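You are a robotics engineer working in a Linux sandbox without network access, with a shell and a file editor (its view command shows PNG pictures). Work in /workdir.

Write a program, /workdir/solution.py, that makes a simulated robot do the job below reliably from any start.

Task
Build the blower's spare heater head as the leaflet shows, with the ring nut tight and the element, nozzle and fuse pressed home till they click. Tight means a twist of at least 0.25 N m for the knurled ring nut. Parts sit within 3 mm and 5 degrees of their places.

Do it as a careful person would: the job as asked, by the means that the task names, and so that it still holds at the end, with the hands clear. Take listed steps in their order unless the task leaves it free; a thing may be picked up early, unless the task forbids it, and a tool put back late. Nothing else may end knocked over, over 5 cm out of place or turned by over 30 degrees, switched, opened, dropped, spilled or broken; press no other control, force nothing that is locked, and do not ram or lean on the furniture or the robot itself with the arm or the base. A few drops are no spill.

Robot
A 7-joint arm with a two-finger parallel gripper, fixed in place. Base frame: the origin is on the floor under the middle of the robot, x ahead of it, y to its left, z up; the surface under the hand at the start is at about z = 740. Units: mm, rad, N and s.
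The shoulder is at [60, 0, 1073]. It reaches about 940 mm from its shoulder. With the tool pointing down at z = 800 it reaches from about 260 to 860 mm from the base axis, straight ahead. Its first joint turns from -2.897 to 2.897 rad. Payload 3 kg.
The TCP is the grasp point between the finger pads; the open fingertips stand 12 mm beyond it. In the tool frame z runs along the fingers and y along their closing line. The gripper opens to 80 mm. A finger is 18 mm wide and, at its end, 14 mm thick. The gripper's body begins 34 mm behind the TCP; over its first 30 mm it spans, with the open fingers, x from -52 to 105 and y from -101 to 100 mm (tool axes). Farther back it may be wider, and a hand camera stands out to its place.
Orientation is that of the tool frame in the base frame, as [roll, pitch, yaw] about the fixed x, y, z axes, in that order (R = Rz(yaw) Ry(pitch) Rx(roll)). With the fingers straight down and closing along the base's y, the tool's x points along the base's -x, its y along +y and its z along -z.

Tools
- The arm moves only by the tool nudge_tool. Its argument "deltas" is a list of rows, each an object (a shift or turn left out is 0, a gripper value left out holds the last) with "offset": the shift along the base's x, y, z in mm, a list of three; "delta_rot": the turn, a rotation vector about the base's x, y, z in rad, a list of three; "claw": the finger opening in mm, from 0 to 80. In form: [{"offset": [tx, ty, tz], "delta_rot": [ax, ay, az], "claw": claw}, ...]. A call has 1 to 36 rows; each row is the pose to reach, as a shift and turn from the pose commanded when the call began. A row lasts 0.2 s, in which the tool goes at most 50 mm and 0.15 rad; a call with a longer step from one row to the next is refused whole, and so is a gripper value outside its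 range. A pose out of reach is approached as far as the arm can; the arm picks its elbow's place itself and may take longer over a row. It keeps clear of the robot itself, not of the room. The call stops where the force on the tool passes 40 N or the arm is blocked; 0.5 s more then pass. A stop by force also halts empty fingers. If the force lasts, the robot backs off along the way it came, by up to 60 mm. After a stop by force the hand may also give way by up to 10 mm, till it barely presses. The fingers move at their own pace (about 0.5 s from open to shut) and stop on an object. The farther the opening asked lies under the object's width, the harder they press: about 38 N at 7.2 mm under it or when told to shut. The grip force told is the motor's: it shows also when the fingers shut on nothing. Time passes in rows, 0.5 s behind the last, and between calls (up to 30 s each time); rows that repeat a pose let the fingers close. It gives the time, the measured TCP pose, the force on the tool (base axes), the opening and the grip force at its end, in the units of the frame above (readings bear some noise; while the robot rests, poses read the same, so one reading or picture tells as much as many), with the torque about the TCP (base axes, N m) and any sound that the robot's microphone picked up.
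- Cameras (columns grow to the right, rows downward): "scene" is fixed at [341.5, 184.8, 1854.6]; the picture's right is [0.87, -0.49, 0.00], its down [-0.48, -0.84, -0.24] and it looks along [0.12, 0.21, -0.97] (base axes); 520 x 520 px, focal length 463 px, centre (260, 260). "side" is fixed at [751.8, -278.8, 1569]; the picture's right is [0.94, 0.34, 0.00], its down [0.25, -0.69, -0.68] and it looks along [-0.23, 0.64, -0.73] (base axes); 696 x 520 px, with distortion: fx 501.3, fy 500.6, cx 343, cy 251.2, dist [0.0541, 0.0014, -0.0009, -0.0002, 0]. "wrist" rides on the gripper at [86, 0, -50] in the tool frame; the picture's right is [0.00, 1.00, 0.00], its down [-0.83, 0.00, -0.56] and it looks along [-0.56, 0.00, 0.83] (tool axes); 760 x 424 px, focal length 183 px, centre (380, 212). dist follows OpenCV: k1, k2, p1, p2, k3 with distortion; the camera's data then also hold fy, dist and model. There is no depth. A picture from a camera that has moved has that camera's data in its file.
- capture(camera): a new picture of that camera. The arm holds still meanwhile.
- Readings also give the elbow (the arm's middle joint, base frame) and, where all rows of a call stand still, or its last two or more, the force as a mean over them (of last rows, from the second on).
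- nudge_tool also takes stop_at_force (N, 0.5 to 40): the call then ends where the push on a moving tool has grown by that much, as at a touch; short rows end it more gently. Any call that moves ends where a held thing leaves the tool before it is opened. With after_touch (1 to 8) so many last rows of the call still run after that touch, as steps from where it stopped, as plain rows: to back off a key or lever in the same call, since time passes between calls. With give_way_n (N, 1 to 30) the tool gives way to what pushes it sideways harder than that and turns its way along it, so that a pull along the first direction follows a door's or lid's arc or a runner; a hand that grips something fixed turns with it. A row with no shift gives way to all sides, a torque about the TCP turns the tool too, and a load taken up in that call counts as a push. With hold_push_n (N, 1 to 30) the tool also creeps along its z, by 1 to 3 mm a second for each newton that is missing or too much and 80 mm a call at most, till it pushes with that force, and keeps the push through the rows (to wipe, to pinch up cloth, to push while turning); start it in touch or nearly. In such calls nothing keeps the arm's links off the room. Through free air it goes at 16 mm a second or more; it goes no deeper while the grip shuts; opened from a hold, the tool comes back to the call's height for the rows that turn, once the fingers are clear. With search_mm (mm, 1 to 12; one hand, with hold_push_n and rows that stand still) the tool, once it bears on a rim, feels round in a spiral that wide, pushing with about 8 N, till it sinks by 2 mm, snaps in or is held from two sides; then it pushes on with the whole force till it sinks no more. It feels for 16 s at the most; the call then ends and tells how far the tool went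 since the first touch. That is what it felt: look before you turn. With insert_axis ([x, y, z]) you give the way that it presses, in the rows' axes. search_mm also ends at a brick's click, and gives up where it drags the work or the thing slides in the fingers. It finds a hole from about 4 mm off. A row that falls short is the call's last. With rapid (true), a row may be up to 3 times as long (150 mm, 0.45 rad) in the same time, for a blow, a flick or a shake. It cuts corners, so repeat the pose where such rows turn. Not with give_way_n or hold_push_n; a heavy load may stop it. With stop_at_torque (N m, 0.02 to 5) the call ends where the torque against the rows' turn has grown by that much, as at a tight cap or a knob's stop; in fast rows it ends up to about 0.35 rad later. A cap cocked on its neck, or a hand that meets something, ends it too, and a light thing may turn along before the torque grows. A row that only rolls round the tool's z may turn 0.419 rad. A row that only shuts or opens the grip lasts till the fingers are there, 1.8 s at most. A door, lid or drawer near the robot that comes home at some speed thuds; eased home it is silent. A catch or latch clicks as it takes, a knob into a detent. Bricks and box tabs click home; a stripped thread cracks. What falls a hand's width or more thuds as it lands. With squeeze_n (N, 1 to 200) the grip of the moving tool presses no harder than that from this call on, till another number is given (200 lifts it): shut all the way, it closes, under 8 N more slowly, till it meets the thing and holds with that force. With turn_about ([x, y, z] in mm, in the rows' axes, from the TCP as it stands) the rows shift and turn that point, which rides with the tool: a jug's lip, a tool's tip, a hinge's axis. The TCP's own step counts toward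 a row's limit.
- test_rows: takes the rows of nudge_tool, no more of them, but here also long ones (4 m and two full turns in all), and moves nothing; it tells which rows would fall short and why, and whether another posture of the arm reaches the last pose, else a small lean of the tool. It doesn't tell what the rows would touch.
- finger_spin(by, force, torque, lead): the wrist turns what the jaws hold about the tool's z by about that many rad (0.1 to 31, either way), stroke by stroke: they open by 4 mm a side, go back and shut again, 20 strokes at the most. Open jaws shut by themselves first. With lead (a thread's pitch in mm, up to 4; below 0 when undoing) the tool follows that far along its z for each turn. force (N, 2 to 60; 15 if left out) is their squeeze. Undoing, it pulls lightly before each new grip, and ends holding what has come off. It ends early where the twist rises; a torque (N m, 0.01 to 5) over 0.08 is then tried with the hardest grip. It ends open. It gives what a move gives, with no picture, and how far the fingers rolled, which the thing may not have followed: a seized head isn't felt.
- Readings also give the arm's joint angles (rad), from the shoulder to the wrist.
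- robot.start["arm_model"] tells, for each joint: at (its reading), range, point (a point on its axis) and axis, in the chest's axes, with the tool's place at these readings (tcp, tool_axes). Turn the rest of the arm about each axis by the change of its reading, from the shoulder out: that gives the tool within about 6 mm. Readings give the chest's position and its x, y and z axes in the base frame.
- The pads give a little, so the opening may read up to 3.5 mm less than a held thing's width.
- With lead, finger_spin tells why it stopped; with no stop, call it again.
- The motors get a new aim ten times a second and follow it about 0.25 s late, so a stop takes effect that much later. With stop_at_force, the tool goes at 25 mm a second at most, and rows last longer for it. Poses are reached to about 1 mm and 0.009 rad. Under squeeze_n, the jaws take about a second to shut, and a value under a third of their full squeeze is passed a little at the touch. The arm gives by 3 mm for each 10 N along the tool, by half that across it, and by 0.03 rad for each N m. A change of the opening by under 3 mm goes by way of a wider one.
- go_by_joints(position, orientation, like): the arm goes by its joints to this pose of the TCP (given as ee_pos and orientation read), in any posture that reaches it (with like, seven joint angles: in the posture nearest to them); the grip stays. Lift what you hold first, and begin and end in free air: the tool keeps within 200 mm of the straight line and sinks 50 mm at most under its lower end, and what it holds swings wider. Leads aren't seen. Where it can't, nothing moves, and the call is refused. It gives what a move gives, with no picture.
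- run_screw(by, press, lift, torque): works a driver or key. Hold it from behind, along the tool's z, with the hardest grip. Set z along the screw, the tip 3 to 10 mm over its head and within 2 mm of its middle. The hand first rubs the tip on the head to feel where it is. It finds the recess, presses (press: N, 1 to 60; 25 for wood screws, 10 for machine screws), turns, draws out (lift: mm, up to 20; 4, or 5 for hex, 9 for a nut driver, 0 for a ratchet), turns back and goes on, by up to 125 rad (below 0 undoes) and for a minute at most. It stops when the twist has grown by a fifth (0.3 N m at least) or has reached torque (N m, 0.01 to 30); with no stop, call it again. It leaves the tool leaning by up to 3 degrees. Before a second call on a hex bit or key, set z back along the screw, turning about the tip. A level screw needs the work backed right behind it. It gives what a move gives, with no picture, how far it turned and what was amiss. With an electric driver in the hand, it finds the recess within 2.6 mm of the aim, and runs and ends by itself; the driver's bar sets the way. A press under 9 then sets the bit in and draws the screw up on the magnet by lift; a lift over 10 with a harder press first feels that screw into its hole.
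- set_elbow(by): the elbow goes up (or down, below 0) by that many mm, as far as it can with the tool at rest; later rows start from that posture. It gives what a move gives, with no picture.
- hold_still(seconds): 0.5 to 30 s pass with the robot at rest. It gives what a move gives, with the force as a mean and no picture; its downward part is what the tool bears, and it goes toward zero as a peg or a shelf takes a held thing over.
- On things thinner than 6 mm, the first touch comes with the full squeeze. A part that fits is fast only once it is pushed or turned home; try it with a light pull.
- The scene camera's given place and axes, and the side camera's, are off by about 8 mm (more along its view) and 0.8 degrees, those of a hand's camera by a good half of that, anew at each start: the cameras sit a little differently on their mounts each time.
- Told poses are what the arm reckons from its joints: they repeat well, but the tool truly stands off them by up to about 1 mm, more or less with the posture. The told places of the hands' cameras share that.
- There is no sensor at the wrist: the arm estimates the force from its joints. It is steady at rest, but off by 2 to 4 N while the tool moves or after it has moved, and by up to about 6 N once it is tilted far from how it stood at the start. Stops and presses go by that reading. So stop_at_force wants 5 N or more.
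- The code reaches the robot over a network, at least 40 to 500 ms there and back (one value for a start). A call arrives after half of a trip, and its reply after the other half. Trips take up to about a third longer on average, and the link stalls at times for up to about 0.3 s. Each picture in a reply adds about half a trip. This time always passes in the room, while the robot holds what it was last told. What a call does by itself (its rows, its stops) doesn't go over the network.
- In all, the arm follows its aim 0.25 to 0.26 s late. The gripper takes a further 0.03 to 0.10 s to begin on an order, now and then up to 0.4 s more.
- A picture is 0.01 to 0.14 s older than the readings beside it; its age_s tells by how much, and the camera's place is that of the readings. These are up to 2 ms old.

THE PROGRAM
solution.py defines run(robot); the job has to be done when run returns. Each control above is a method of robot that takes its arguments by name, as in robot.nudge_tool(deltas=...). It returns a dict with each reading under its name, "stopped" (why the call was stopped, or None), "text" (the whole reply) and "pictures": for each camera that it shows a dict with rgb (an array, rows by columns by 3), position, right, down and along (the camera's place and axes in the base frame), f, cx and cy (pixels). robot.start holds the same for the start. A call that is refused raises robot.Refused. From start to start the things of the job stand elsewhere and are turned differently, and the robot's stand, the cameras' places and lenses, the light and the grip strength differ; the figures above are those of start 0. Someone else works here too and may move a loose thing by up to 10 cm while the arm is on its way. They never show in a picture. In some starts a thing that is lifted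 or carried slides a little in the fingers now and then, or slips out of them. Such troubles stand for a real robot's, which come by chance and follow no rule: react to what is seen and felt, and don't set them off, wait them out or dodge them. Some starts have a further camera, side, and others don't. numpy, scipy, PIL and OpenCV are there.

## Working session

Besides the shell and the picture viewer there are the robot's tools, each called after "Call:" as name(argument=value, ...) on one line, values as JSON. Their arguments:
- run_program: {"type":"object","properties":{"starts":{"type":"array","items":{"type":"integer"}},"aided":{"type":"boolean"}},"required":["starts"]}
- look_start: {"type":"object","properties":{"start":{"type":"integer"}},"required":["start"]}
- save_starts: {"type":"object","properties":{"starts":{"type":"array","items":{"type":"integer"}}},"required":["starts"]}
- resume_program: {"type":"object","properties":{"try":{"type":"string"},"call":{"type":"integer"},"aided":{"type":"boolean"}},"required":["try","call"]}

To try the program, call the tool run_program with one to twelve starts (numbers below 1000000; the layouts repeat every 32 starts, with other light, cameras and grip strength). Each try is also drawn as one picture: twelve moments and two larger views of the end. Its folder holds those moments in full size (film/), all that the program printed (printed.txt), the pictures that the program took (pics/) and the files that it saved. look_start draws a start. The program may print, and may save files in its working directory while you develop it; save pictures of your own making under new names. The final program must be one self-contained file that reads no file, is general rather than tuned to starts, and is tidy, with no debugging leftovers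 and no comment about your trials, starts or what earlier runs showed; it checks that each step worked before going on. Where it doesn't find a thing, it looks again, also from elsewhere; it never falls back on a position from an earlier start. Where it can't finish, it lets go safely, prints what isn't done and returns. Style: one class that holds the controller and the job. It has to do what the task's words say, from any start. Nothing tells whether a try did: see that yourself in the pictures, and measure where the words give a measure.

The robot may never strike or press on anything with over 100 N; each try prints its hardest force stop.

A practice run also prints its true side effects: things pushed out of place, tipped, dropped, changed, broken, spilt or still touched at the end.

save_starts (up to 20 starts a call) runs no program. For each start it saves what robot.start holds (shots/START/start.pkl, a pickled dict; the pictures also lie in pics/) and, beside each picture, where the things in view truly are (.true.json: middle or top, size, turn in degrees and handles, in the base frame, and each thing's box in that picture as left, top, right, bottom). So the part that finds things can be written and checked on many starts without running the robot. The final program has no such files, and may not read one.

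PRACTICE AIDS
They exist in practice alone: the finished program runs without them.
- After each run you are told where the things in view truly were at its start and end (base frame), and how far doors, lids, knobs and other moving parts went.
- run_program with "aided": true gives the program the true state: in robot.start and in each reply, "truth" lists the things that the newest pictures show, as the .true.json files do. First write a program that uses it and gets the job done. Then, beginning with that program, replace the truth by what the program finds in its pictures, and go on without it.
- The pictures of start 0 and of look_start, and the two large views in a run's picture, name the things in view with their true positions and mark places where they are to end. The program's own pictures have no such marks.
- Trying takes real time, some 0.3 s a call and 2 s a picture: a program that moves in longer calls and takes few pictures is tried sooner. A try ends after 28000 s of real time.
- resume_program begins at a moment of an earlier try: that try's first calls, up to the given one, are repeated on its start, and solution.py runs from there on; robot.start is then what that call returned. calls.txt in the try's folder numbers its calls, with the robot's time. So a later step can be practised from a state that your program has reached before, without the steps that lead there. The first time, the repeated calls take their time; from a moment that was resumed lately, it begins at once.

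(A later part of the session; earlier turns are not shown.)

```bash
cd /workdir; cat src/f_control.py src/g_look.py
```

```text
# ---------------------------------------------------------------- the controller and the job

class Trouble(Exception):
    """A step can't be finished."""


class HeaterHead:
    """Moves the arm, keeps track of the things on the table and builds the heater head."""

    def __init__(self, robot):
        self.robot = robot
        self.arm = make_arm(robot.start)
        self.snaps = self.pops = 0                  # how often a part was heard to click home, or to come loose
        self.note(robot.start)
        self.aim, self.doubt = self.tool, 0.3       # the commanded pose, and its variance
        self.opening = self.width
        first = make_view(robot.start["pictures"]["wrist"])
        self.mount = compose(inverse(self.tool), pose(first.o, first.A))
        self.table = None
        self.things = {}                            # name: pose of its foot
        self.last_seen = {}                         # name: where a thing was before it went missing
        self.fitted, self.done = [], []             # the parts on the housing, and the steps that are finished
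        self.held = self.grip = None                # the part in the hand and its pose in the tool frame

    # ---- readings and plain moves

    def note(self, reply):
        self.tool = pose(reply["ee_pos"], Rotation.from_euler("xyz", reply["orientation"]).as_matrix())
        self.joints = np.array(reply["joint angles"], float)
        self.force = np.array(reply["wrist_force"], float)
        self.torque = np.array(reply["ft_torque"], float)
        self.width = reply["width"]
        return self.listen(reply)

    def listen(self, reply):
        for line in reply["text"].splitlines():
            if line.startswith("heard"):
                self.snaps += line.count("snap")
                self.pops += line.count("pop")
        return reply

    def send(self, poses, opening=None, free=True, **options):
        """Goes through tool poses; False if the arm was stopped. `free`: nothing bears on the tool."""
        for first in range(0, len(poses), 36):
            part = poses[first:first + 36]
            rows = [{"offset": (goal.p - self.aim.p).tolist(),
                     "delta_rot": rot_vector(goal.R @ self.aim.R.T).tolist()} for goal in part]
            if opening is not None:
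                self.opening = opening
                rows = [dict(row, claw=float(opening)) for row in rows]
            reply = self.note(self.robot.nudge_tool(deltas=rows, **options))
            if reply["stopped"] or "out of reach" in reply["text"]:
                self.resume_from([self.aim] + part, "row's line" in reply["text"])
                return False
            self.aim = part[-1]
        if free:
            gain = self.doubt / (self.doubt + 0.25)
            self.doubt = self.doubt * (1 - gain) + 0.004
            self.aim = between(self.aim, self.tool, gain)
        return True

    def resume_from(self, path, on_path):
        """Works out where a stopped call has left the commanded pose."""
        self.aim = self.tool
        if on_path:
            self.aim = min((between(a, b, t) for a, b in zip(path, path[1:]) for t in np.linspace(0, 1, 11)),
                           key=lambda place: gap(place, self.tool))
        self.doubt += 0.2 if on_path else 1.0

    def line(self, goal, step=30.0, **options):
        """A straight move at `step` mm a row."""
        count = int(np.ceil(max(np.linalg.norm(goal.p - self.aim.p) / step,
                                np.linalg.norm(rot_vector(goal.R @ self.aim.R.T)) / 0.1, 1)))
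        return self.send([between(self.aim, goal, k / count) for k in range(1, count + 1)] + [goal], **options)

    def shift(self, by, step=30.0, **options):
        return self.line(pose(self.aim.p + by, self.aim.R), step, **options)

    def set_fingers(self, opening, **options):
        self.send([self.aim], opening, free=False, **options)

    def rest(self, seconds=0.5):
        self.note(self.robot.hold_still(seconds=seconds))

    # ---- keeping clear

    def solids(self, skip=()):
        return [solid for name, frame in self.things.items() if name not in skip
                for solid in placed(frame, SHAPES[name].solids)]

    def obstacles(self, skip=()):
        """The table, the walls and shelf round it, the robot's base and the things that are known."""
        deep, wide = TABLE_HALF
        room = [block([0, 0, -50], [deep, wide, 50]), block([deep + 485, 0, 0], [500, 3000, 3000]),
                block([0, wide + 485, 0], [3000, 500, 3000]), block([300, -wide - 560, 0], [600, 500, 3000])]
        if "leaflet" not in self.things:
            room.append(block([0, 0, 0], [deep, wide, 265]))
        return placed(self.table, room) + [column(self.arm.shoulder, 130, 600, 1183)] + self.solids(skip)

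    def room(self, p, R, q, solids, opening=None, load=None):
        """Clearance of the hand, its load and the arm from the solids, for many poses."""
        points = hand_points(self.width if opening is None else opening)
        if load is not None:
            points = np.vstack([points, load])
        return np.minimum(clearance(solids, p[:, None] + points @ R.swapaxes(1, 2)),
                          clearance(solids, arm_spheres(self.arm, q), self.arm.radii))

    def load(self):
        return None if self.held is None else SHAPES[self.held].skin @ self.grip.R.T + self.grip.p

    def follow(self, p, R, first):
        """The postures that the arm would take along a path, or None if it can't follow it."""
        q, track = first[None], []
        for k in range(len(p)):
            q, miss = solve_arm(self.arm, q, p[k:k + 1], R[k:k + 1], rounds=3)
            if miss[0] > 3:
                return None
            track.append(q[0])
        return np.array(track)

    def routes(self, goal):
        """Ways to the goal as rows of poses: up, round the robot and down; the shortest first."""
        ends = np.array([to_polar(self.arm, end.p, end.R) for end in (self.aim, goal)])
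        found = {}
        for height, radius, lean in itertools.product(
                (0, 860, 920, 980, 1040, 1100, 1150), (1000, 700, 580, 450), (1, 0)):
            raised = ends.copy()
            raised[:, 2] = np.maximum(ends[:, 2], height)
            drawn = raised * [1, 1, 1, lean, lean, 1]
            drawn[:, 1] = np.clip(ends[:, 1], 330, radius)
            for corners in ([raised[0], drawn[0], drawn[1], raised[1]], [drawn[0], drawn[1]]):
                corners = np.array([ends[0], *corners, ends[1]])
                legs = np.diff(corners, axis=0)
                far = np.maximum(corners[1:, 1], corners[:-1, 1])
                counts = np.ceil(np.maximum(
                    np.linalg.norm([legs[:, 0] * far, legs[:, 1], legs[:, 2]], axis=0) / 36,
                    (np.abs(legs[:, 0] + legs[:, 5]) + np.linalg.norm(legs[:, 3:5], axis=1)
                     + np.abs(legs[:, 0]) * np.linalg.norm(ends[:, 3:5], axis=1).max()) / 0.135) - 1e-6)
                rows = [a + leg * min(k / n, 1) for a, leg, n in zip(corners, legs, counts.astype(int)) if n
                        for k in range(1, n + 2)]
                rows = np.array(rows or [ends[1]])
                found[rows.round(2).tobytes()] = rows
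        return [from_polar(self.arm, rows) for rows in sorted(found.values(), key=len)]

    def plan_route(self, goal, opening=None):
        """The shortest route that keeps well clear, else the clearest; None if all of them touch."""
        solids, best, best_lack = self.obstacles(), None, 20.0
        opening = max(self.width, opening or 0)
        for p, R in self.routes(goal):
            p, R = np.vstack([self.aim.p, p]), np.concatenate([self.aim.R[None], R])
            q = self.follow(p, R, self.joints)
            if q is None:
                continue
            room = self.room(p, R, q, solids, opening, self.load())
            run = np.r_[0, np.cumsum(np.linalg.norm(np.diff(p, axis=0), axis=1))]
            wanted = np.minimum(26, np.minimum(room[0] + 0.1 * run, room[-1] + 0.1 * (run[-1] - run)) - 1)
            lack = (wanted - room).max() + 10 * max(0.0, min(0.08, *joint_room(self.arm, q[[0, -1]]))
                                                    - joint_room(self.arm, q).min())
            if lack < best_lack and room.min() > min(5, room[0] - 1, room[-1] - 1):
                best, best_lack = [pose(*row) for row in zip(p[1:], R[1:])], lack
                if lack <= 0:
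                    break
        return best

    def travel(self, goal, opening=None):
        """Goes to a pose through free air; False if there is no way or the arm was stopped."""
        self.centre_elbow()
        route = self.plan_route(goal, opening)
        if route is None and self.change_posture(goal):
            route = self.plan_route(goal, opening)
        if route is None or not self.send(route, opening):
            return False
        self.centre_elbow()
        return gap(self.tool, goal) < 6

    def swing_joints(self, goal, q, margin):
        """Goes by the joints into the posture q at the goal, if the sweep keeps that far from everything."""
        swept = np.linspace(self.joints, q, 30)
        if self.room(*tool_poses(self.arm, swept), swept, self.obstacles(), load=self.load()).min() < margin:
            return False
        try:
            reply = self.robot.go_by_joints(position=goal.p.tolist(), like=q.tolist(),
                                            orientation=Rotation.from_matrix(goal.R).as_euler("xyz").tolist())
        except self.robot.Refused:
            return False
        self.note(reply)
        self.resume_from([goal, goal], not reply["stopped"])
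        return not reply["stopped"]

    def centre_elbow(self):
        """Brings an elbow that has drifted aside back into the upright plane, for which all moves are planned."""
        q = self.joints.copy()
        if abs(q[2]) > 0.22:
            if abs(q[2]) > np.pi / 2:
                q[:3] = wrap(q[0] + np.pi), -q[1], wrap(q[2] + np.pi)
            q, slack = settle_arm(self.arm, q[None], self.aim.p[None], self.aim.R[None], 24)
            if slack[0] > 0.03:
                self.swing_joints(self.aim, q[0], 12)

    def change_posture(self, goal):
        """Rises and swings the joints into the posture from which rows can reach the goal."""
        q, slack = postures(self.arm, goal.p[None], goal.R[None])
        ends = np.array([to_polar(self.arm, end.p, end.R) for end in (goal, self.aim)])
        for radius, height in ((600, 1060), (520, 1130)) if slack[0] > 0 else ():
            raised = ends.copy()
            raised[:, 1], raised[:, 2] = radius, height
            there, here = (pose(*from_polar(self.arm, end)) for end in raised)
            wanted = self.follow(*from_polar(self.arm, np.linspace(ends[0], raised[0], 12)), q[0])
            route = wanted is not None and self.plan_route(here)
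            if route and self.send(route) and self.swing_joints(there, wanted[-1], 30):
                return True
        return False

    # ---- looking

    def glance(self):
        """A picture from the hand camera, with the arm at rest."""
        self.rest()
        view = make_view(self.listen(self.robot.capture(camera="wrist"))["pictures"]["wrist"])
        load = [piece @ self.grip.R.T + self.grip.p for piece in SHAPES[self.held].pieces] if self.held else []
        view.tool, view.free = self.tool, hand_mask(view, self.mount, self.width, load)
        mount_camera([view], self.mount)
        view.tone = table_tone(view, self.table_points(20.0))
        return view

    def measure_grip(self, view):
        """Sees how the held part sits in the fingers, where it may have slid or swung; False if it isn't seen."""
        own = Record(o=self.mount.p, A=self.mount.R, K=view.K, soft=view.soft, free=hand_mask(view, self.mount, self.width))
        down = -UP @ self.tool.R * [1, 0, 1]

        def attempt(guess, shift, turn):
            spread = np.array([shift, 0.1, shift, 0.002, turn, 1e-5])
            return fit_outline(SHAPES[self.held], guess, [own], spread, pivot=pose(np.zeros(3)))

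        found = attempt(self.grip, 0.5, 0.008)
        for swings in ([0], [-0.7, -0.4, -0.18, 0.18, 0.4, 0.7]):
            guesses = [compose(pose(slide * down, rot([0, angle, 0])), self.grip) for angle in swings
                       for slide in np.arange(0, min(SHAPES[self.held].length + 5, 40), 6)]
            slid = max((attempt(guess, 2.5, 0.05) for guess in guesses), key=lambda other: other.support)
            if slid.support > found.support + 0.07:
                found = attempt(slid.frame, 1.0, 0.015)
            if found.support > 0.48:
                break
        if found.support > SEEN:
            self.grip = found.frame
        return found.support > SEEN

    def holds(self, name):
        return -7 < self.width - FITTINGS[name].width < 2.5

    def table_points(self, cell):
        return plan_points(self.table.p, yaw_of(self.table), TABLE_HALF - 10, cell)

    def look_at(self, spot, height, side, slant, opening=None):
        """A picture of a spot from about that height over it, with the camera toward `side` + pi."""
        options = grid(side + np.linspace(-np.pi, np.pi, 16, endpoint=False), (-0.25, 0.0, 0.25, 0.5),
                       (0, 30, 70, 140), (0, 70, 150))
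        R = np.array([tool_axes(a, lean) for a, lean, _, _ in options])
        inward = unit(at_height(self.arm.shoulder, spot[2]) - spot)
        eye = spot + (height + options[:, 2:3]) * UP - slant * height * heading(options[:, 0]) + options[:, 3:] * inward
        p = eye - R @ self.mount.p
        q, slack = postures(self.arm, p, R)
        room = self.room(p, R, q, self.obstacles(), load=self.load())
        seen = np.einsum("ni,nij->nj", spot - eye, R @ self.mount.R)
        below = np.arctan2(seen[:, 1], seen[:, 2])
        cost = (np.abs(options[:, 0] - side) + options[:, 2] / 70 + options[:, 3] / 100
                + 2 * np.abs(below + 0.15) + 3 * np.maximum(0.3 - slack, 0))
        cost[(room < 20) | (slack < 0.08) | (np.abs(below + 0.2) > 0.4)] = np.inf
        for k in np.argsort(cost)[:4]:
            if np.isfinite(cost[k]) and self.travel(pose(p[k], R[k]), opening):
                return self.glance()
        return None

    def bearing(self, point):
        d = point - self.arm.shoulder
        return np.arctan2(d[1], d[0])

    def first_look(self):
        """Finds the table roughly in the pictures taken at the start."""
        views = [make_view(picture) for picture in self.robot.start["pictures"].values()]
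        ahead = plan_points(self.arm.shoulder, 0.0, 850, 12.0)
        ahead = ahead[(np.abs(np.linalg.norm(ahead - at_height(self.arm.shoulder, TABLE_Z), axis=2) - 600) < 250)
                      & (ahead[..., 0] > 100)]
        for name, view in zip(self.robot.start["pictures"], views):
            if name == "wrist":
                view.free = hand_mask(view, self.mount, self.width)
            view.tone = table_tone(view, ahead)
        rough = find_table(views, self.tool.p, np.radians(np.arange(-90, 90, 3)), 700, 20.0)
        self.table = find_table(views, rough.p, yaw_of(rough) + np.radians(np.arange(-3, 3.1, 0.5)), 40, 5.0)

    def survey_views(self, opening=None, shift=0.0):
        """Pictures of the whole table from above everything that stands on it."""
        across = np.array([-390, -130, 130, 390]) * -np.sign((self.tool.p - self.table.p) @ self.table.R[:, 1] + 0.1)
        views = []
        for x, y, twist in [(-200, y, 0.5) for y in across] + [(20, y, 2.5) for y in across[::-1]]:
            spot = self.table.p + self.table.R @ [x - shift, y + shift, 0]
            views.append(self.look_at(spot, 350, self.bearing(spot) + twist, 0.1, opening))
        return [view for view in views if view is not None]

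    # ---- knowing where things are

    def fit(self, name, frame, views, spread, pivot=None):
        return fit_outline(SHAPES[name], frame, views, np.array(spread, float), self.solids([name]), pivot)

    def fit_freely(self, name, frame, views, slack=3.0):
        """Fits a loose thing; one that turns out to stand straight is fitted again as such."""
        if name not in FITTINGS:
            return self.fit(name, frame, views, [slack, slack, 0.5, 1e-4, 1e-4, 0.01 * slack])
        sway = slack * np.clip(1.2 / SHAPES[name].length, 0.02, 0.07)
        found = self.fit(name, frame, views, [slack] * 3 + [sway] * 3)
        if tilt_of(found.frame) < 0.09:
            middle = SHAPES[name].length / 2
            straight = pose(found.frame.p + middle * (found.frame.R[:, 2] - UP), rot_z(yaw_of(frame)))
            found = self.fit(name, straight, views, [1, 1, 1, 0.001, 0.001, 1e-5])
        return found

    def fit_thoroughly(self, name, frame, views):
        """Fits a loose thing from several first guesses: higher, lower, turned, and tipped every way."""
        guesses, pivot, turns = [frame], frame.R @ TOWER, []
        if name == "housing":
            turns = rot_z(np.array([-0.13, -0.06, 0.06, 0.13]))
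        elif name in FITTINGS and name != "element":
            highest = FITTINGS[name].mouth - FITTINGS[name].seat.p[2] if self.on_stack(name, frame) else 0
            guesses += [lifted(frame, z) for z in (-7, *np.arange(7, highest + 8, 7))]
            if SHAPES[name].length < 60:
                pivot, turns = frame.R[:, 2] * SHAPES[name].length / 2, rot(ring(0.35, 0, 6))
        guesses += [pose(frame.p + pivot - R @ pivot, R @ frame.R) for R in turns]
        return max((self.fit_freely(name, guess, views) for guess in guesses), key=lambda found: found.support)

    def put(self, name, frame):
        """Notes a thing's pose; what is fitted goes along with the housing."""
        if name == "housing" and name in self.things:
            motion = compose(frame, inverse(self.things[name]))
            self.things.update({part: compose(motion, self.things[part]) for part in self.fitted})
        self.things[name] = frame

    def middle(self, name):
        frame = self.things[name]
        return frame.p + frame.R @ SHAPES[name].core.mean(0)

    def scan(self, views, points, lost=()):
        """Checks the known things against the views and looks on the grid for those that are missing."""
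        def nearest(frame):
            return sorted(views, key=lambda view: np.linalg.norm(view.o - frame.p))[:6]

        missing = []
        for name in SHAPES:
            if name == self.held or name in self.fitted:
                continue
            if name in lost or name not in self.things:
                missing.append(name)
            elif name != "leaflet" and np.linalg.norm(points - self.things[name].p, axis=2).min() < 40:
                found = self.fit_freely(name, self.things[name], nearest(self.things[name]), 1.5)
                if found.count > len(SHAPES[name].edges) and found.support < SEEN:
                    missing.append(name)
        layer = make_layers(views, points)
        while missing:
            name, stack = missing[0], self.fitted * (missing[0] == "housing")
            solids = [Record(**{**vars(s), "half": s.half + 4 * (other == "leaflet")})
                      for other in self.things if other not in missing + stack
                      for s in placed(self.things[other], SHAPES[other].solids)]
            options = propose(SHAPES[name], layer, points, (0, 9) if name in FITTINGS else (0,), solids,
                              6 if name in FITTINGS else 3)
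            if name == "element" and "element board" in self.things:
                stand = compose(self.things["element board"], ELEMENT_STAND)
                options = [(1.3, stand)] + [option for option in options if np.linalg.norm(option[1].p - stand.p) > 15]
            if name in self.things and name != "housing":
                self.last_seen[name] = self.things.pop(name).p
            best, merit = None, 0.15
            for score, frame in options:
                found = self.fit_freely(name, frame, nearest(frame))
                if found.support > SEEN and min(score, 1.3) * found.support > merit:
                    best, merit = found.frame, min(score, 1.3) * found.support
            if best is not None:
                self.put(name, self.fit_thoroughly(name, best, nearest(best)).frame)
            missing.pop(0)

    def survey(self):
        """Looks over the whole table, sets the hand camera right and finds the things."""
        views = self.survey_views(80.0)
        if len(views) < 4:
            raise Trouble("the table can't be looked over")
        self.mount = calibrate(views, self.mount, self.table_points(1.5))
        for view in views:
            view.free = hand_mask(view, self.mount, self.width)
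        self.table = find_table(views, self.table.p, yaw_of(self.table) + np.radians(np.arange(-2, 2.1, 0.5)), 30, 4.0)
        self.scan(views, self.table_points(3.0))
        for name in SHAPES:
            if name not in self.things and "board" not in name:
                self.search(name)

    def search(self, name):
        """Looks for a thing round its last place, then over the whole table."""
        spot = self.middle(name) if name in self.things else self.last_seen.get(name)
        for attempt in range(0 if spot is not None else 1, 3):
            if attempt == 0:
                spot = at_height(spot, TABLE_Z)
                views = [self.look_at(spot, 290, self.bearing(spot) + twist, 0.3) for twist in (-0.9, 0.9, 2.7)]
                points = plan_points(spot, yaw_of(self.table), 210, 3.0)
            else:
                views, points = self.survey_views(shift=60.0 * (attempt - 1)), self.table_points(3.0)
            views = [view for view in views if view is not None]
            before = self.things.get(name)
            if len(views) > 1:
                self.scan(views, points, lost=[name])
            if name in self.things and self.things[name] is not before:
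                return
        raise Trouble(f"the {name} can't be found")

    def inspect(self, name):
        """Measures a thing from close by and from two sides, searching for it if it isn't there."""
        for _ in range(4):
            if name in self.things:
                spot = self.middle(name)
                twists = sorted((-0.1, 2.0), key=lambda t: abs(t - to_polar(self.arm, self.aim.p, self.aim.R)[5]))
                height = 175 if name == "housing" else 105 + 0.45 * SHAPES[name].length
                views = [self.look_at(spot, height, self.bearing(spot) + twist, 0.5) for twist in twists]
                views = [view for view in views if view is not None]
                found = views and self.fit_thoroughly(name, self.things[name], views)
                if found and found.least > SEEN:
                    self.put(name, found.frame)
                    return views
            self.search(name)
        raise Trouble(f"the {name} can't be made out")
```

```bash
cd /workdir; cat src/b2_arm.py src/c_table.py src/d_find.py
```

```text
# ---------------------------------------------------------------- the hand and the arm

def hand_solids(opening):
    """The gripper with its fingers, cable box and camera, in the tool frame."""
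    solids = [block([0, 0, -47], [20.5, 101, 13]), block([0, 0, -84], [28, 101, 24]),
              block([-39.1, 0, -59], [11.1, 20, 21]),
              block([92.3, 0, -60.5], [9.5, 13, 11.5], [0, -0.597, 0]),
              block([55, 0, -77.5], [26, 7, 7], [0, -0.443, 0])]
    for s in (-1, 1):
        solids += [block([0, s * (opening / 2 + 7), 1], [9, 7, 11]),
                   block([0, s * (opening / 2 + 15), -22], [10.5, 12, 12])]
    return solids


def hand_points(opening):
    points = []
    for solid in hand_solids(opening):
        cells = grid(*(np.linspace(-1, 1, 2 + int(h // 7)) for h in solid.half))
        points.append(cells[np.abs(cells).max(1) == 1] * solid.half @ solid.R.T + solid.p)
    return np.vstack(points)


def make_arm(start):
    """Joint axes and enclosing spheres (link, centre, radius) at the starting posture."""
    model = start["arm_model"]
    chest = np.array(start["chest position"], float)
    point, axis = np.array(model["point"]) + chest, unit(np.array(model["axis"], float))
    tcp = np.array(model["tcp"]) + chest
    R = Rotation.from_matrix(np.array(model["tool_axes"]).T).as_matrix()
    wrist, forearm, pitch = point[5], axis[4], axis[5]
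    spheres = [(3, point[3], 85), (5, wrist, 56)]
    spheres += [(4, wrist - back * forearm + side * pitch, radius) for back, side, radius in
                ((320, 0, 66), (255, 0, 62), (200, 30, 62), (135, 65, 50), (70, 80, 52), (0, 45, 58), (0, 85, 60))]
    spheres += [(6, tcp - back * R[:, 2], 52) for back in (140, 175, 210, 250)]
    links, centres, radii = map(np.array, zip(*spheres))
    return Record(at=np.array(model["at"]), range=np.array(model["range"]), point=point, axis=axis, tcp=tcp, R=R,
                  links=links, centres=centres, radii=radii.astype(float), shoulder=point[0],
                  cross=np.cross(np.eye(3), axis[:, None, :]))


def link_motions(arm, q):
    """How each link has turned and shifted from the starting posture, for many postures."""
    R, t, turns, shifts = np.eye(3), np.zeros(3), [], []
    for k, angle in enumerate((q - arm.at).T[..., None, None]):
        step = np.eye(3) + np.sin(angle) * arm.cross[k] + (1 - np.cos(angle)) * (arm.cross[k] @ arm.cross[k])
        t = t + (R @ (arm.point[k] - step @ arm.point[k])[..., None])[..., 0]
        R = R @ step
        turns.append(R)
        shifts.append(t)
    return np.stack(turns, 1), np.stack(shifts, 1)


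def tool_poses(arm, q):
    R, t = link_motions(arm, q)
    return R[:, 6] @ arm.tcp + t[:, 6], R[:, 6] @ arm.R


def arm_spheres(arm, q):
    R, t = link_motions(arm, q)
    return np.einsum("nsij,sj->nsi", R[:, arm.links], arm.centres) + t[:, arm.links]


def solve_arm(arm, q, p, R, rounds=5):
    """Postures near q that reach the tool poses with the elbow up, and by how much they miss."""
    low, high = arm.range.T
    weight = np.array([1, 1, 0.25, 1, 1, 1, 1])
    for k in range(rounds + 1):
        turns, shifts = link_motions(arm, q)
        tcp = turns[:, 6] @ arm.tcp + shifts[:, 6]
        error = np.hstack([(p - tcp) / 400, rot_vector(R @ (turns[:, 6] @ arm.R).swapaxes(1, 2))])
        if k == rounds:
            return q, 400 * np.linalg.norm(error, axis=1)
        axes = np.einsum("nkij,kj->nki", turns, arm.axis)
        points = np.einsum("nkij,kj->nki", turns, arm.point) + shifts
        J = np.concatenate([np.cross(axes, tcp[:, None] - points) / 400, axes], 2).swapaxes(1, 2)
        settle = np.zeros_like(q)
        settle[:, 2] = -0.125 * np.sin(2 * q[:, 2]) * (k < rounds - 2)
        wanted = error - (J @ settle[..., None])[..., 0]
        JW = J * weight
        step = settle + (JW.swapaxes(1, 2) @ np.linalg.solve(
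            JW @ J.swapaxes(1, 2) + 1e-3 * np.eye(6), wanted[..., None]))[..., 0]
        q = np.clip(q + step / np.maximum(np.abs(step).max(1, keepdims=True) / 0.5, 1), low, high)


def joint_room(arm, q):
    """The least distance of any joint from its limits; a nearly straight elbow counts as a limit."""
    low, high = arm.range.T.copy()
    low[3] = 0.55
    return np.minimum(q - low, high - q).min(-1)


def settle_arm(arm, q, p, R, rounds):
    q, miss = solve_arm(arm, q, p, R, rounds)
    return q, np.where((miss < 1) & (np.abs(q[:, 2]) < 0.3), joint_room(arm, q), -1)


def to_polar(arm, p, R):
    """Tool poses as bearing, radius, height, lean (a level rotation vector) and twist."""
    d = p - arm.shoulder
    bearing = np.arctan2(d[..., 1], d[..., 0])
    axis = np.cross(-UP, R[..., 2])
    lean = unit(axis) * np.arctan2(np.linalg.norm(axis, axis=-1), -R[..., 2, 2])[..., None]
    upright = rot(-lean) @ R @ TOOL_DOWN
    middle = -arm.range[6].mean()
    twist = wrap(np.arctan2(upright[..., 1, 0], upright[..., 0, 0]) - bearing - middle) + middle
    lean = (rot_z(-bearing) @ lean[..., None])[..., 0]
    return np.stack([bearing, np.hypot(d[..., 0], d[..., 1]), p[..., 2], lean[..., 0], lean[..., 1], twist], -1)


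def from_polar(arm, c):
    flat = c.reshape(-1, 6)
    p = at_height(arm.shoulder, 0) + flat[:, 1:2] * heading(flat[:, 0]) + flat[:, 2:3] * UP
    R = rot_z(flat[:, 0]) @ rot(flat[:, 3:] * [1, 1, 0]) @ rot_z(flat[:, 5]) @ TOOL_DOWN
    return p.reshape(c.shape[:-1] + (3,)), R.reshape(c.shape[:-1] + (3, 3))


def postures(arm, p, R):
    """Postures for tool poses and their room to the joint limits (-1 where the pose is out of reach).

    They are those that the arm comes to from an easy upright one, unless a flipped wrist does much better.
    """
    goal = to_polar(arm, p, R)
    easy = goal * [1, 0, 0, 0, 0, 1] + [0, 480, 1000, 0, 0, 0]
    q = np.tile([0.0, 0.0, 0.0, 2.2, 0.0, 0.94, 0.0], (len(p), 1))
    q[:, 0], q[:, 6] = goal[:, 0], -goal[:, 5]
    for t in (0, 0.25, 0.5, 0.75):
        q, _ = solve_arm(arm, q, *from_polar(arm, easy + t * (goal - easy)), rounds=2)
    q, slack = settle_arm(arm, q, p, R, 8)
    for side in (-1, 1):
        poor = np.flatnonzero((slack < 0.2) & (R[:, 2, 2] > -0.85))
        if len(poor):
            seed = np.tile([0.0, 0.7, 0.0, 1.8, 2.1 * side, 0.9, 0.4 * side], (len(poor), 1))
            seed[:, 0] = goal[poor, 0]
            other, room = settle_arm(arm, seed, p[poor], R[poor], 14)
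            better = room > slack[poor] + 0.1
            q[poor[better]], slack[poor[better]] = other[better], room[better]
    return q, slack


# ---------------------------------------------------------------- the table and the hand camera

def hand_mask(view, mount, opening, load=()):
    """1 where the hand camera sees past the gripper and the convex pieces of its load."""
    camera = Record(o=mount.p, A=mount.R, K=view.K)
    free = np.ones(view.log.shape[:2], np.uint8)
    clouds = [grid(*[(-1, 1)] * 3) * (solid.half + 0.5) + solid.p for solid in hand_solids(opening)[5:]]
    for cloud in clouds + list(load):
        pixels = np.clip(project(camera, cloud), -3000, 3000)
        cv2.fillConvexPoly(free, cv2.convexHull(pixels.astype(np.int32)), 0)
    free[int(project(camera, np.array([22.0, 0, -33]))[1]):] = 0
    return cv2.erode(free, np.ones((7, 7)), borderValue=0).astype(np.float32)


def plan_tones(view, points):
    pixels = project(view, points)
    return tones(sample(view.log, pixels)), sample(view.free, pixels) > 0.99


def table_tone(view, points):
    """The commonest greyish colour that the view shows at those points."""
    t, seen = plan_tones(view, points)
    t = t[seen & (np.abs(t[..., 1:]) < 0.2).all(-1)]
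    if len(t) < 20:
        return np.median(tones(view.log[::8, ::8]).reshape(-1, 3), 0)
    near = (np.abs(t - t[::1 + len(t) // 200, None]) < [0.15, 0.03, 0.03]).all(2)
    return np.median(t[near[near.sum(1).argmax()]], 0)


def like_table(t):
    return np.clip(1.5 * (1.1 - np.linalg.norm(t / [0.35, 0.07, 0.07], axis=-1)), -1, 1)


def like_board(t):
    return np.clip((np.minimum(-t[..., 1], -t[..., 2]) - 0.07) / 0.06, 0, 1)


def find_table(views, centre, yaws, slack, cell):
    """The frame of the rectangle that best holds the table's colour; x points away from the robot."""
    size, band = (TABLE_HALF // cell).astype(int) * 2 + 1, int(60 // cell) * 2
    found = []
    for yaw in yaws:
        points = plan_points(centre, yaw, TABLE_HALF + slack + 70, cell)
        votes = np.zeros(points.shape[:2], np.float32)
        for view in views:
            t, seen = plan_tones(view, points)
            votes += np.maximum(like_table(t - view.tone), 2 * like_board(t - view.tone) - 1) * seen
        inner, middle, outer = (cv2.boxFilter(votes, -1, (size + k * band)[::-1].tolist(), normalize=False,
                                              borderType=cv2.BORDER_CONSTANT) for k in (-1, 0, 1))
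        score = 3 * middle - outer - 0.9 * inner
        found.append((score.max(), points.reshape(-1, 3)[score.argmax()], yaw))
    _, centre, yaw = max(found, key=lambda f: f[0])
    return pose(centre, rot_z(yaw if centre @ heading(yaw) > 0 else yaw + np.pi))


def mount_camera(views, mount):
    for view in views:
        camera = compose(view.tool, mount)
        view.o, view.A = camera.p, camera.R


def table_marks(view, points, cell):
    """The fine pattern of the bare table on a level grid, and where the view shows it well."""
    t, seen = plan_tones(view, points)
    d = points - view.o
    plain = like_table(cv2.GaussianBlur(t, (0, 0), 3 / cell) - view.tone) > 0
    good = seen & plain & (np.hypot(d[..., 0], d[..., 1]) < -1.15 * d[..., 2])
    pattern = cv2.GaussianBlur(t[..., 0], (0, 0), 1.2) - cv2.GaussianBlur(t[..., 0], (0, 0), 5)
    return pattern, cv2.erode((good & (pattern < 0.06)).astype(np.uint8), np.ones((25, 25)), borderValue=0)


def peak_offset(before, peak, after):
    return 0.5 * (before - after) / np.minimum(before - 2 * peak + after, -1e-9)


def match_marks(a, b, reach, half=10):
    """Grid places (row, column) of the same marks in two patterns."""
    both, edge = a[1] & b[1], half + reach + 1
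    both[:edge] = both[-edge:] = both[:, :edge] = both[:, -edge:] = 0
    corners = cv2.goodFeaturesToTrack(a[0], 80, 0.01, 12, mask=both, blockSize=7)
    pairs = []
    for x, y in [] if corners is None else corners[:, 0].astype(int):
        fit = cv2.matchTemplate(b[0][y - edge + 1:y + edge, x - edge + 1:x + edge],
                                a[0][y - half:y + half + 1, x - half:x + half + 1], cv2.TM_CCOEFF_NORMED)
        j, i = np.unravel_index(fit.argmax(), fit.shape)
        if fit[j, i] > 0.72 and 0 < min(i, j) and max(i, j) < 2 * reach:
            pairs.append([[y, x], [y + j - reach + peak_offset(*fit[j - 1:j + 2, i]),
                                   x + i - reach + peak_offset(*fit[j, i - 1:i + 2])]])
    return np.array(pairs).reshape(-1, 2, 2)


def align_by_marks(views, mount, points, slack, give):
    """The hand camera's pose on the tool that makes the table's marks agree between the views."""
    def shifted(x):
        return compose(pose(x[:3], rot(x[3:] / 100)), mount)

    def misfit(x):
        mount_camera(views, shifted(x))
        gaps = [(onto_level(a, pa, TABLE_Z) - onto_level(b, pb, TABLE_Z))[:, :2].ravel() for a, pa, b, pb in pairs]
        return np.concatenate(gaps + [x / np.repeat([give, 3], 3)])

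    steps = np.array([points[1, 0], points[0, 1]]) - points[0, 0]
    cell, x, pairs = np.linalg.norm(steps[0]), np.zeros(6), []
    mount_camera(views, mount)
    marks = [table_marks(view, points, cell) for view in views]
    for i, j in itertools.combinations(range(len(views)), 2):
        places = points[0, 0] + match_marks(marks[i], marks[j], int(slack / cell)) @ steps
        pairs.append((views[i], project(views[i], places[:, 0]), views[j], project(views[j], places[:, 1])))
    for scale in (2.0, 0.4):
        x = least_squares(misfit, x, loss="cauchy", f_scale=scale).x
    return shifted(x)


def align_by_fingers(views, mount):
    """The hand camera's place on the tool that puts the wide open fingers where the views show them."""
    lines = np.array([[(8.78, 40.5, 9.61), (8.78, 47, 9.61)], [(8.78, 49.38, -4), (8.78, 49.38, 7.5)],
                      [(8.78, 54.36, -4), (8.78, 54.36, 7.5)], [(9.28, 57.08, -8.71), (10.28, 63.58, -19.71)],
                      [(6.5, 48.19, -5.65), (-6.5, 48.19, -5.65)], [(-8.82, 42, -5.42), (-8.82, 46.5, -5.42)],
                      [(10.48, 65.19, -24), (10.48, 65.19, -30)]])
    fingers = Record(edges=np.vstack([segment(a * [1, side, 1], b * [1, side, 1], 7) for a, b in lines for side in (-1, 1)]),
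                     walls=[], inner=[], core=np.zeros((1, 3)))
    views = [Record(o=mount.p, A=mount.R, K=view.K, soft=view.soft, free=np.ones_like(view.free)) for view in views]
    fit = fit_outline(fingers, pose(np.zeros(3)), views, [1.5, 1.5, 1.5, 1e-4, 1e-4, 1e-4])
    return compose(inverse(fit.frame), mount) if fit.support > 0.5 else mount


def calibrate(views, mount, points):
    for slack, give in ((22, 20.0), (5, 0.01)):
        mount = align_by_fingers(views, align_by_marks(views, mount, points, slack, give))
    mount_camera(views, mount)
    return mount


# ---------------------------------------------------------------- finding things by their colours

def colour_map(view, colour):
    """How much each pixel looks like the named colour, measured against the table's."""
    if colour not in view.maps:
        view.maps[colour] = colour_votes(tones(view.log) - view.tone, colour).astype(np.float32)
    return view.maps[colour]


def colour_votes(t, colour):
    light, red, blue = np.moveaxis(t, -1, 0)
    if colour == "light":
        return np.clip(light, -1, 0.6)
    measure = {"green": like_board(t),
               "pale": np.minimum(light / 0.3 + 0.1, 3 - np.abs(red - blue - 0.1) / 0.09),
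               "tan": np.minimum((red - blue - 0.15) / 0.2, red / 0.05 + 1),
               "amber": np.minimum((red - blue - 0.4) / 0.3, (0.62 - red) / 0.2),
               "copper": np.minimum((red - blue - 0.4) / 0.3, (red - 0.24) / 0.14),
               "blue": (blue - red - 0.2) / 0.35}[colour]
    return np.clip(measure, 0, 1)


def make_layers(views, points):
    """A function that gives the views' mean vote for a colour at some height over a level grid."""
    steps = np.array([points[0, 1], points[1, 0]]) - points[0, 0]

    def warp(view, image, z):
        H = view.K @ view.A.T @ np.array([*steps, points[0, 0] + z * UP - view.o]).T
        return cv2.warpPerspective(image, H, points.shape[1::-1], flags=cv2.INTER_LINEAR | cv2.WARP_INVERSE_MAP)

    @functools.lru_cache(maxsize=None)
    def weights(z):
        found = []
        for view in views:
            d = (points + z * UP - view.o).astype(np.float32)
            steep = d[..., 2] ** 2 / (d * d).sum(2) * (d @ view.A[:, 2] > 0)
            found.append(warp(view, view.free, z) * np.maximum(steep - 0.2, 0))
        return np.array(found) / (sum(found) + 0.12)

    @functools.lru_cache(maxsize=None)
    def layer(colour, z):
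        return sum(w * warp(view, colour_map(view, colour), z) for w, view in zip(weights(z), views))

    return layer


def propose(thing, layer, points, floors, solids, count):
    """The likeliest places of a thing on the grid, as (score, pose), leaving out those within solids."""
    steps = np.array([points[1, 0], points[0, 1]]) - points[0, 0]
    rows, columns = points.shape[:2]
    found = []
    for (R, lift, probes), floor in itertools.product(thing.postures, floors):
        middle = R @ thing.core.mean(0) * [1, 1, 0]
        score = np.zeros((rows, columns), np.float32)
        for colour, weight, places in probes:
            for place in places @ R.T - middle:
                i, j = np.rint(steps @ place / (steps[0] @ steps[0])).astype(int)
                if abs(i) < rows and abs(j) < columns:
                    votes = layer(colour, 4 * round((place[2] + lift + floor) / 4))
                    score[max(-i, 0):rows - i, max(-j, 0):columns - j] += (
                        weight / len(places) * votes[max(i, 0):rows + i, max(j, 0):columns + j])
        peaks = np.flatnonzero((score == cv2.dilate(score, np.ones((7, 7)))) & (score > 0.15))
        peaks = peaks[np.argsort(-score.flat[peaks])[:60]]
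        feet = points.reshape(-1, 3)[peaks] - middle + (lift + floor) * UP
        free = clearance(solids, feet[:, None] + thing.core @ R.T) > 2
        found += [(float(s), pose(p, R)) for s, p in zip(score.flat[peaks][free][:count], feet[free])]
    chosen = []
    for score, frame in sorted(found, key=lambda f: -f[0]):
        if len(chosen) < count and all(gap(frame, other) > 30 for _, other in chosen):
            chosen.append((score, frame))
    return chosen


# ---------------------------------------------------------------- fitting outlines

def outline(thing, frame, view, solids):
    """Points and tangents of the thing's edges and silhouette that the view should show."""
    eye = (view.o - frame.p) @ frame.R
    edges = [thing.edges]
    for a, b in thing.walls:
        count = int((b[1] - a[1]) / 4)
        cosine = (a[0] + (a[0] - b[0]) / (b[1] - a[1]) * (a[1] - eye[2])) / max(np.hypot(*eye[:2]), 1e-6)
        for side in (-1, 1) if count > 1 and abs(cosine) < 0.95 else ():
            out = heading(np.arctan2(eye[1], eye[0]) + side * np.arccos(cosine))
            edges.append(segment(a[0] * out + a[1] * UP, b[0] * out + b[1] * UP, count + 2)[1:-1])
    edges = np.vstack(edges)
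    edges = edges[~hidden(thing.inner, eye, edges[:, :3], -0.5)]
    points, tangents = edges[:, :3] @ frame.R.T + frame.p, edges[:, 3:] @ frame.R.T
    shown = (sample(view.free, project(view, points)) > 0.99) & ~hidden(solids, view.o, points, -0.6)
    return points[shown], tangents[shown]


def edge_profiles(view, pixels, normals, offsets):
    """How crisp an edge (0 to 1) crosses each normal at those offsets, which are half a pixel apart."""
    wider = np.r_[offsets[0] - 0.5, offsets, offsets[-1] + 0.5]
    line = pixels[:, None] + wider[:, None] * normals[:, None]
    along = normals[:, None, ::-1] * [1, -1]
    colours = sum(sample(view.soft, line + k * along) for k in (-1, 0, 1)) / 3
    step = tones(colours[:, 2:] - colours[:, :-2]) / (colours.mean((1, 2))[:, None, None] + 15)
    strength = np.linalg.norm(step * [1, 0.6, 0.6], axis=2)
    return strength / (strength + 0.07)


def fit_outline(thing, frame, views, spread, solids=(), pivot=None):
    """The pose near `frame` that puts the thing's outline on edges, and how well the pictures bear it out.

    `spread` holds the likely shifts and turns, along and about the axes of `pivot`.
    """
    pivot = pivot or pose(frame.p + frame.R @ thing.core.mean(0))
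    moves = np.kron(np.eye(2), pivot.R) * spread
    x, dice = np.zeros(6), np.random.default_rng(0)

    def moved(x):
        shift, turn = np.split(moves @ x, 2)
        return pose(pivot.p + shift + rot(turn) @ (frame.p - pivot.p), rot(turn) @ frame.R)

    def measure(x, scale):
        """Per outline point: pixels gained for each unit of x, the edge profile and the tolerance."""
        rows, now = [], moved(x)
        for view in views:
            points, tangents = outline(thing, now, view, solids)
            pixels = project(view, points)
            normals = unit(project(view, points + tangents) - pixels)[:, ::-1] * [1, -1]
            pull = np.stack([((project(view, points + 0.1 * d) - pixels) * normals).sum(1) / 0.1 for d in np.eye(3)], 1)
            J = np.hstack([pull, np.cross(points - pivot.p - moves[:3] @ x, pull)]) @ moves
            rows.append((view, pixels, normals, J, np.hypot(0.45, 0.35 * np.linalg.norm(pull, axis=1))))
        J, tolerance = np.vstack([row[3] for row in rows]), np.concatenate([row[4] for row in rows])
        if len(J) < 12:
            return None
        reach = np.ceil(np.clip(2.2 * scale * np.percentile(np.linalg.norm(J, axis=1), 80), 4, 40))
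        offsets = np.arange(-reach, reach + 0.1, 0.5)
        crisp = np.vstack([edge_profiles(*row[:3], offsets) for row in rows])
        return J, offsets, crisp, tolerance, [len(row[1]) for row in rows]

    for scale in (1.0, 0.4, 0, 0, 0, 0, 0):
        seen = measure(x, scale)
        if seen is None:
            return Record(frame=frame, support=0.0, least=0.0, count=0)
        J, offsets, crisp, tolerance, counts = seen
        if scale:
            step = np.zeros(6)
            for width in scale * np.array([1, 0.5, 0.25, 0.12]):
                blur = max(1.0, 0.6 * width * np.median(np.linalg.norm(J, axis=1)))
                ridges = ndimage.gaussian_filter1d(crisp, blur) - 0.7 * ndimage.gaussian_filter1d(crisp, 3 * blur + 3)
                trials = step + width * np.vstack([np.zeros(6), dice.normal(size=(500, 6))])
                index = np.clip(np.rint(2 * (trials @ J.T - offsets[0])), 0, len(offsets) - 1).astype(int)
                gain = ridges[np.arange(len(J)), index].mean(1) - 0.0015 * ((x + trials) ** 2).sum(1)
                step = trials[gain.argmax()]
        else:
            before, peak, after = crisp[:, :-2], crisp[:, 1:-1], crisp[:, 2:]
            place = offsets[1:-1] + 0.5 * np.clip(peak_offset(before, peak, after), -0.5, 0.5)
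            worth = peak * (peak >= before) * (peak > after) * np.exp(-(place / tolerance[:, None]) ** 2 / 4.5)
            best = np.arange(len(J)), worth.argmax(1)
            weight = (worth[best] * peak[best] / tolerance ** 2)[:, None]
            step = np.linalg.solve(J.T @ (weight * J) + 4 * np.eye(6), (weight * J).T @ place[best] - 4 * x)
        x = x + step
    by_view = [part.mean() for part in np.split(worth[best], np.cumsum(counts)) if len(part) >= 0.5 * max(counts)]
    return Record(frame=moved(x), support=worth[best].mean(), least=min(by_view), count=len(J))
```

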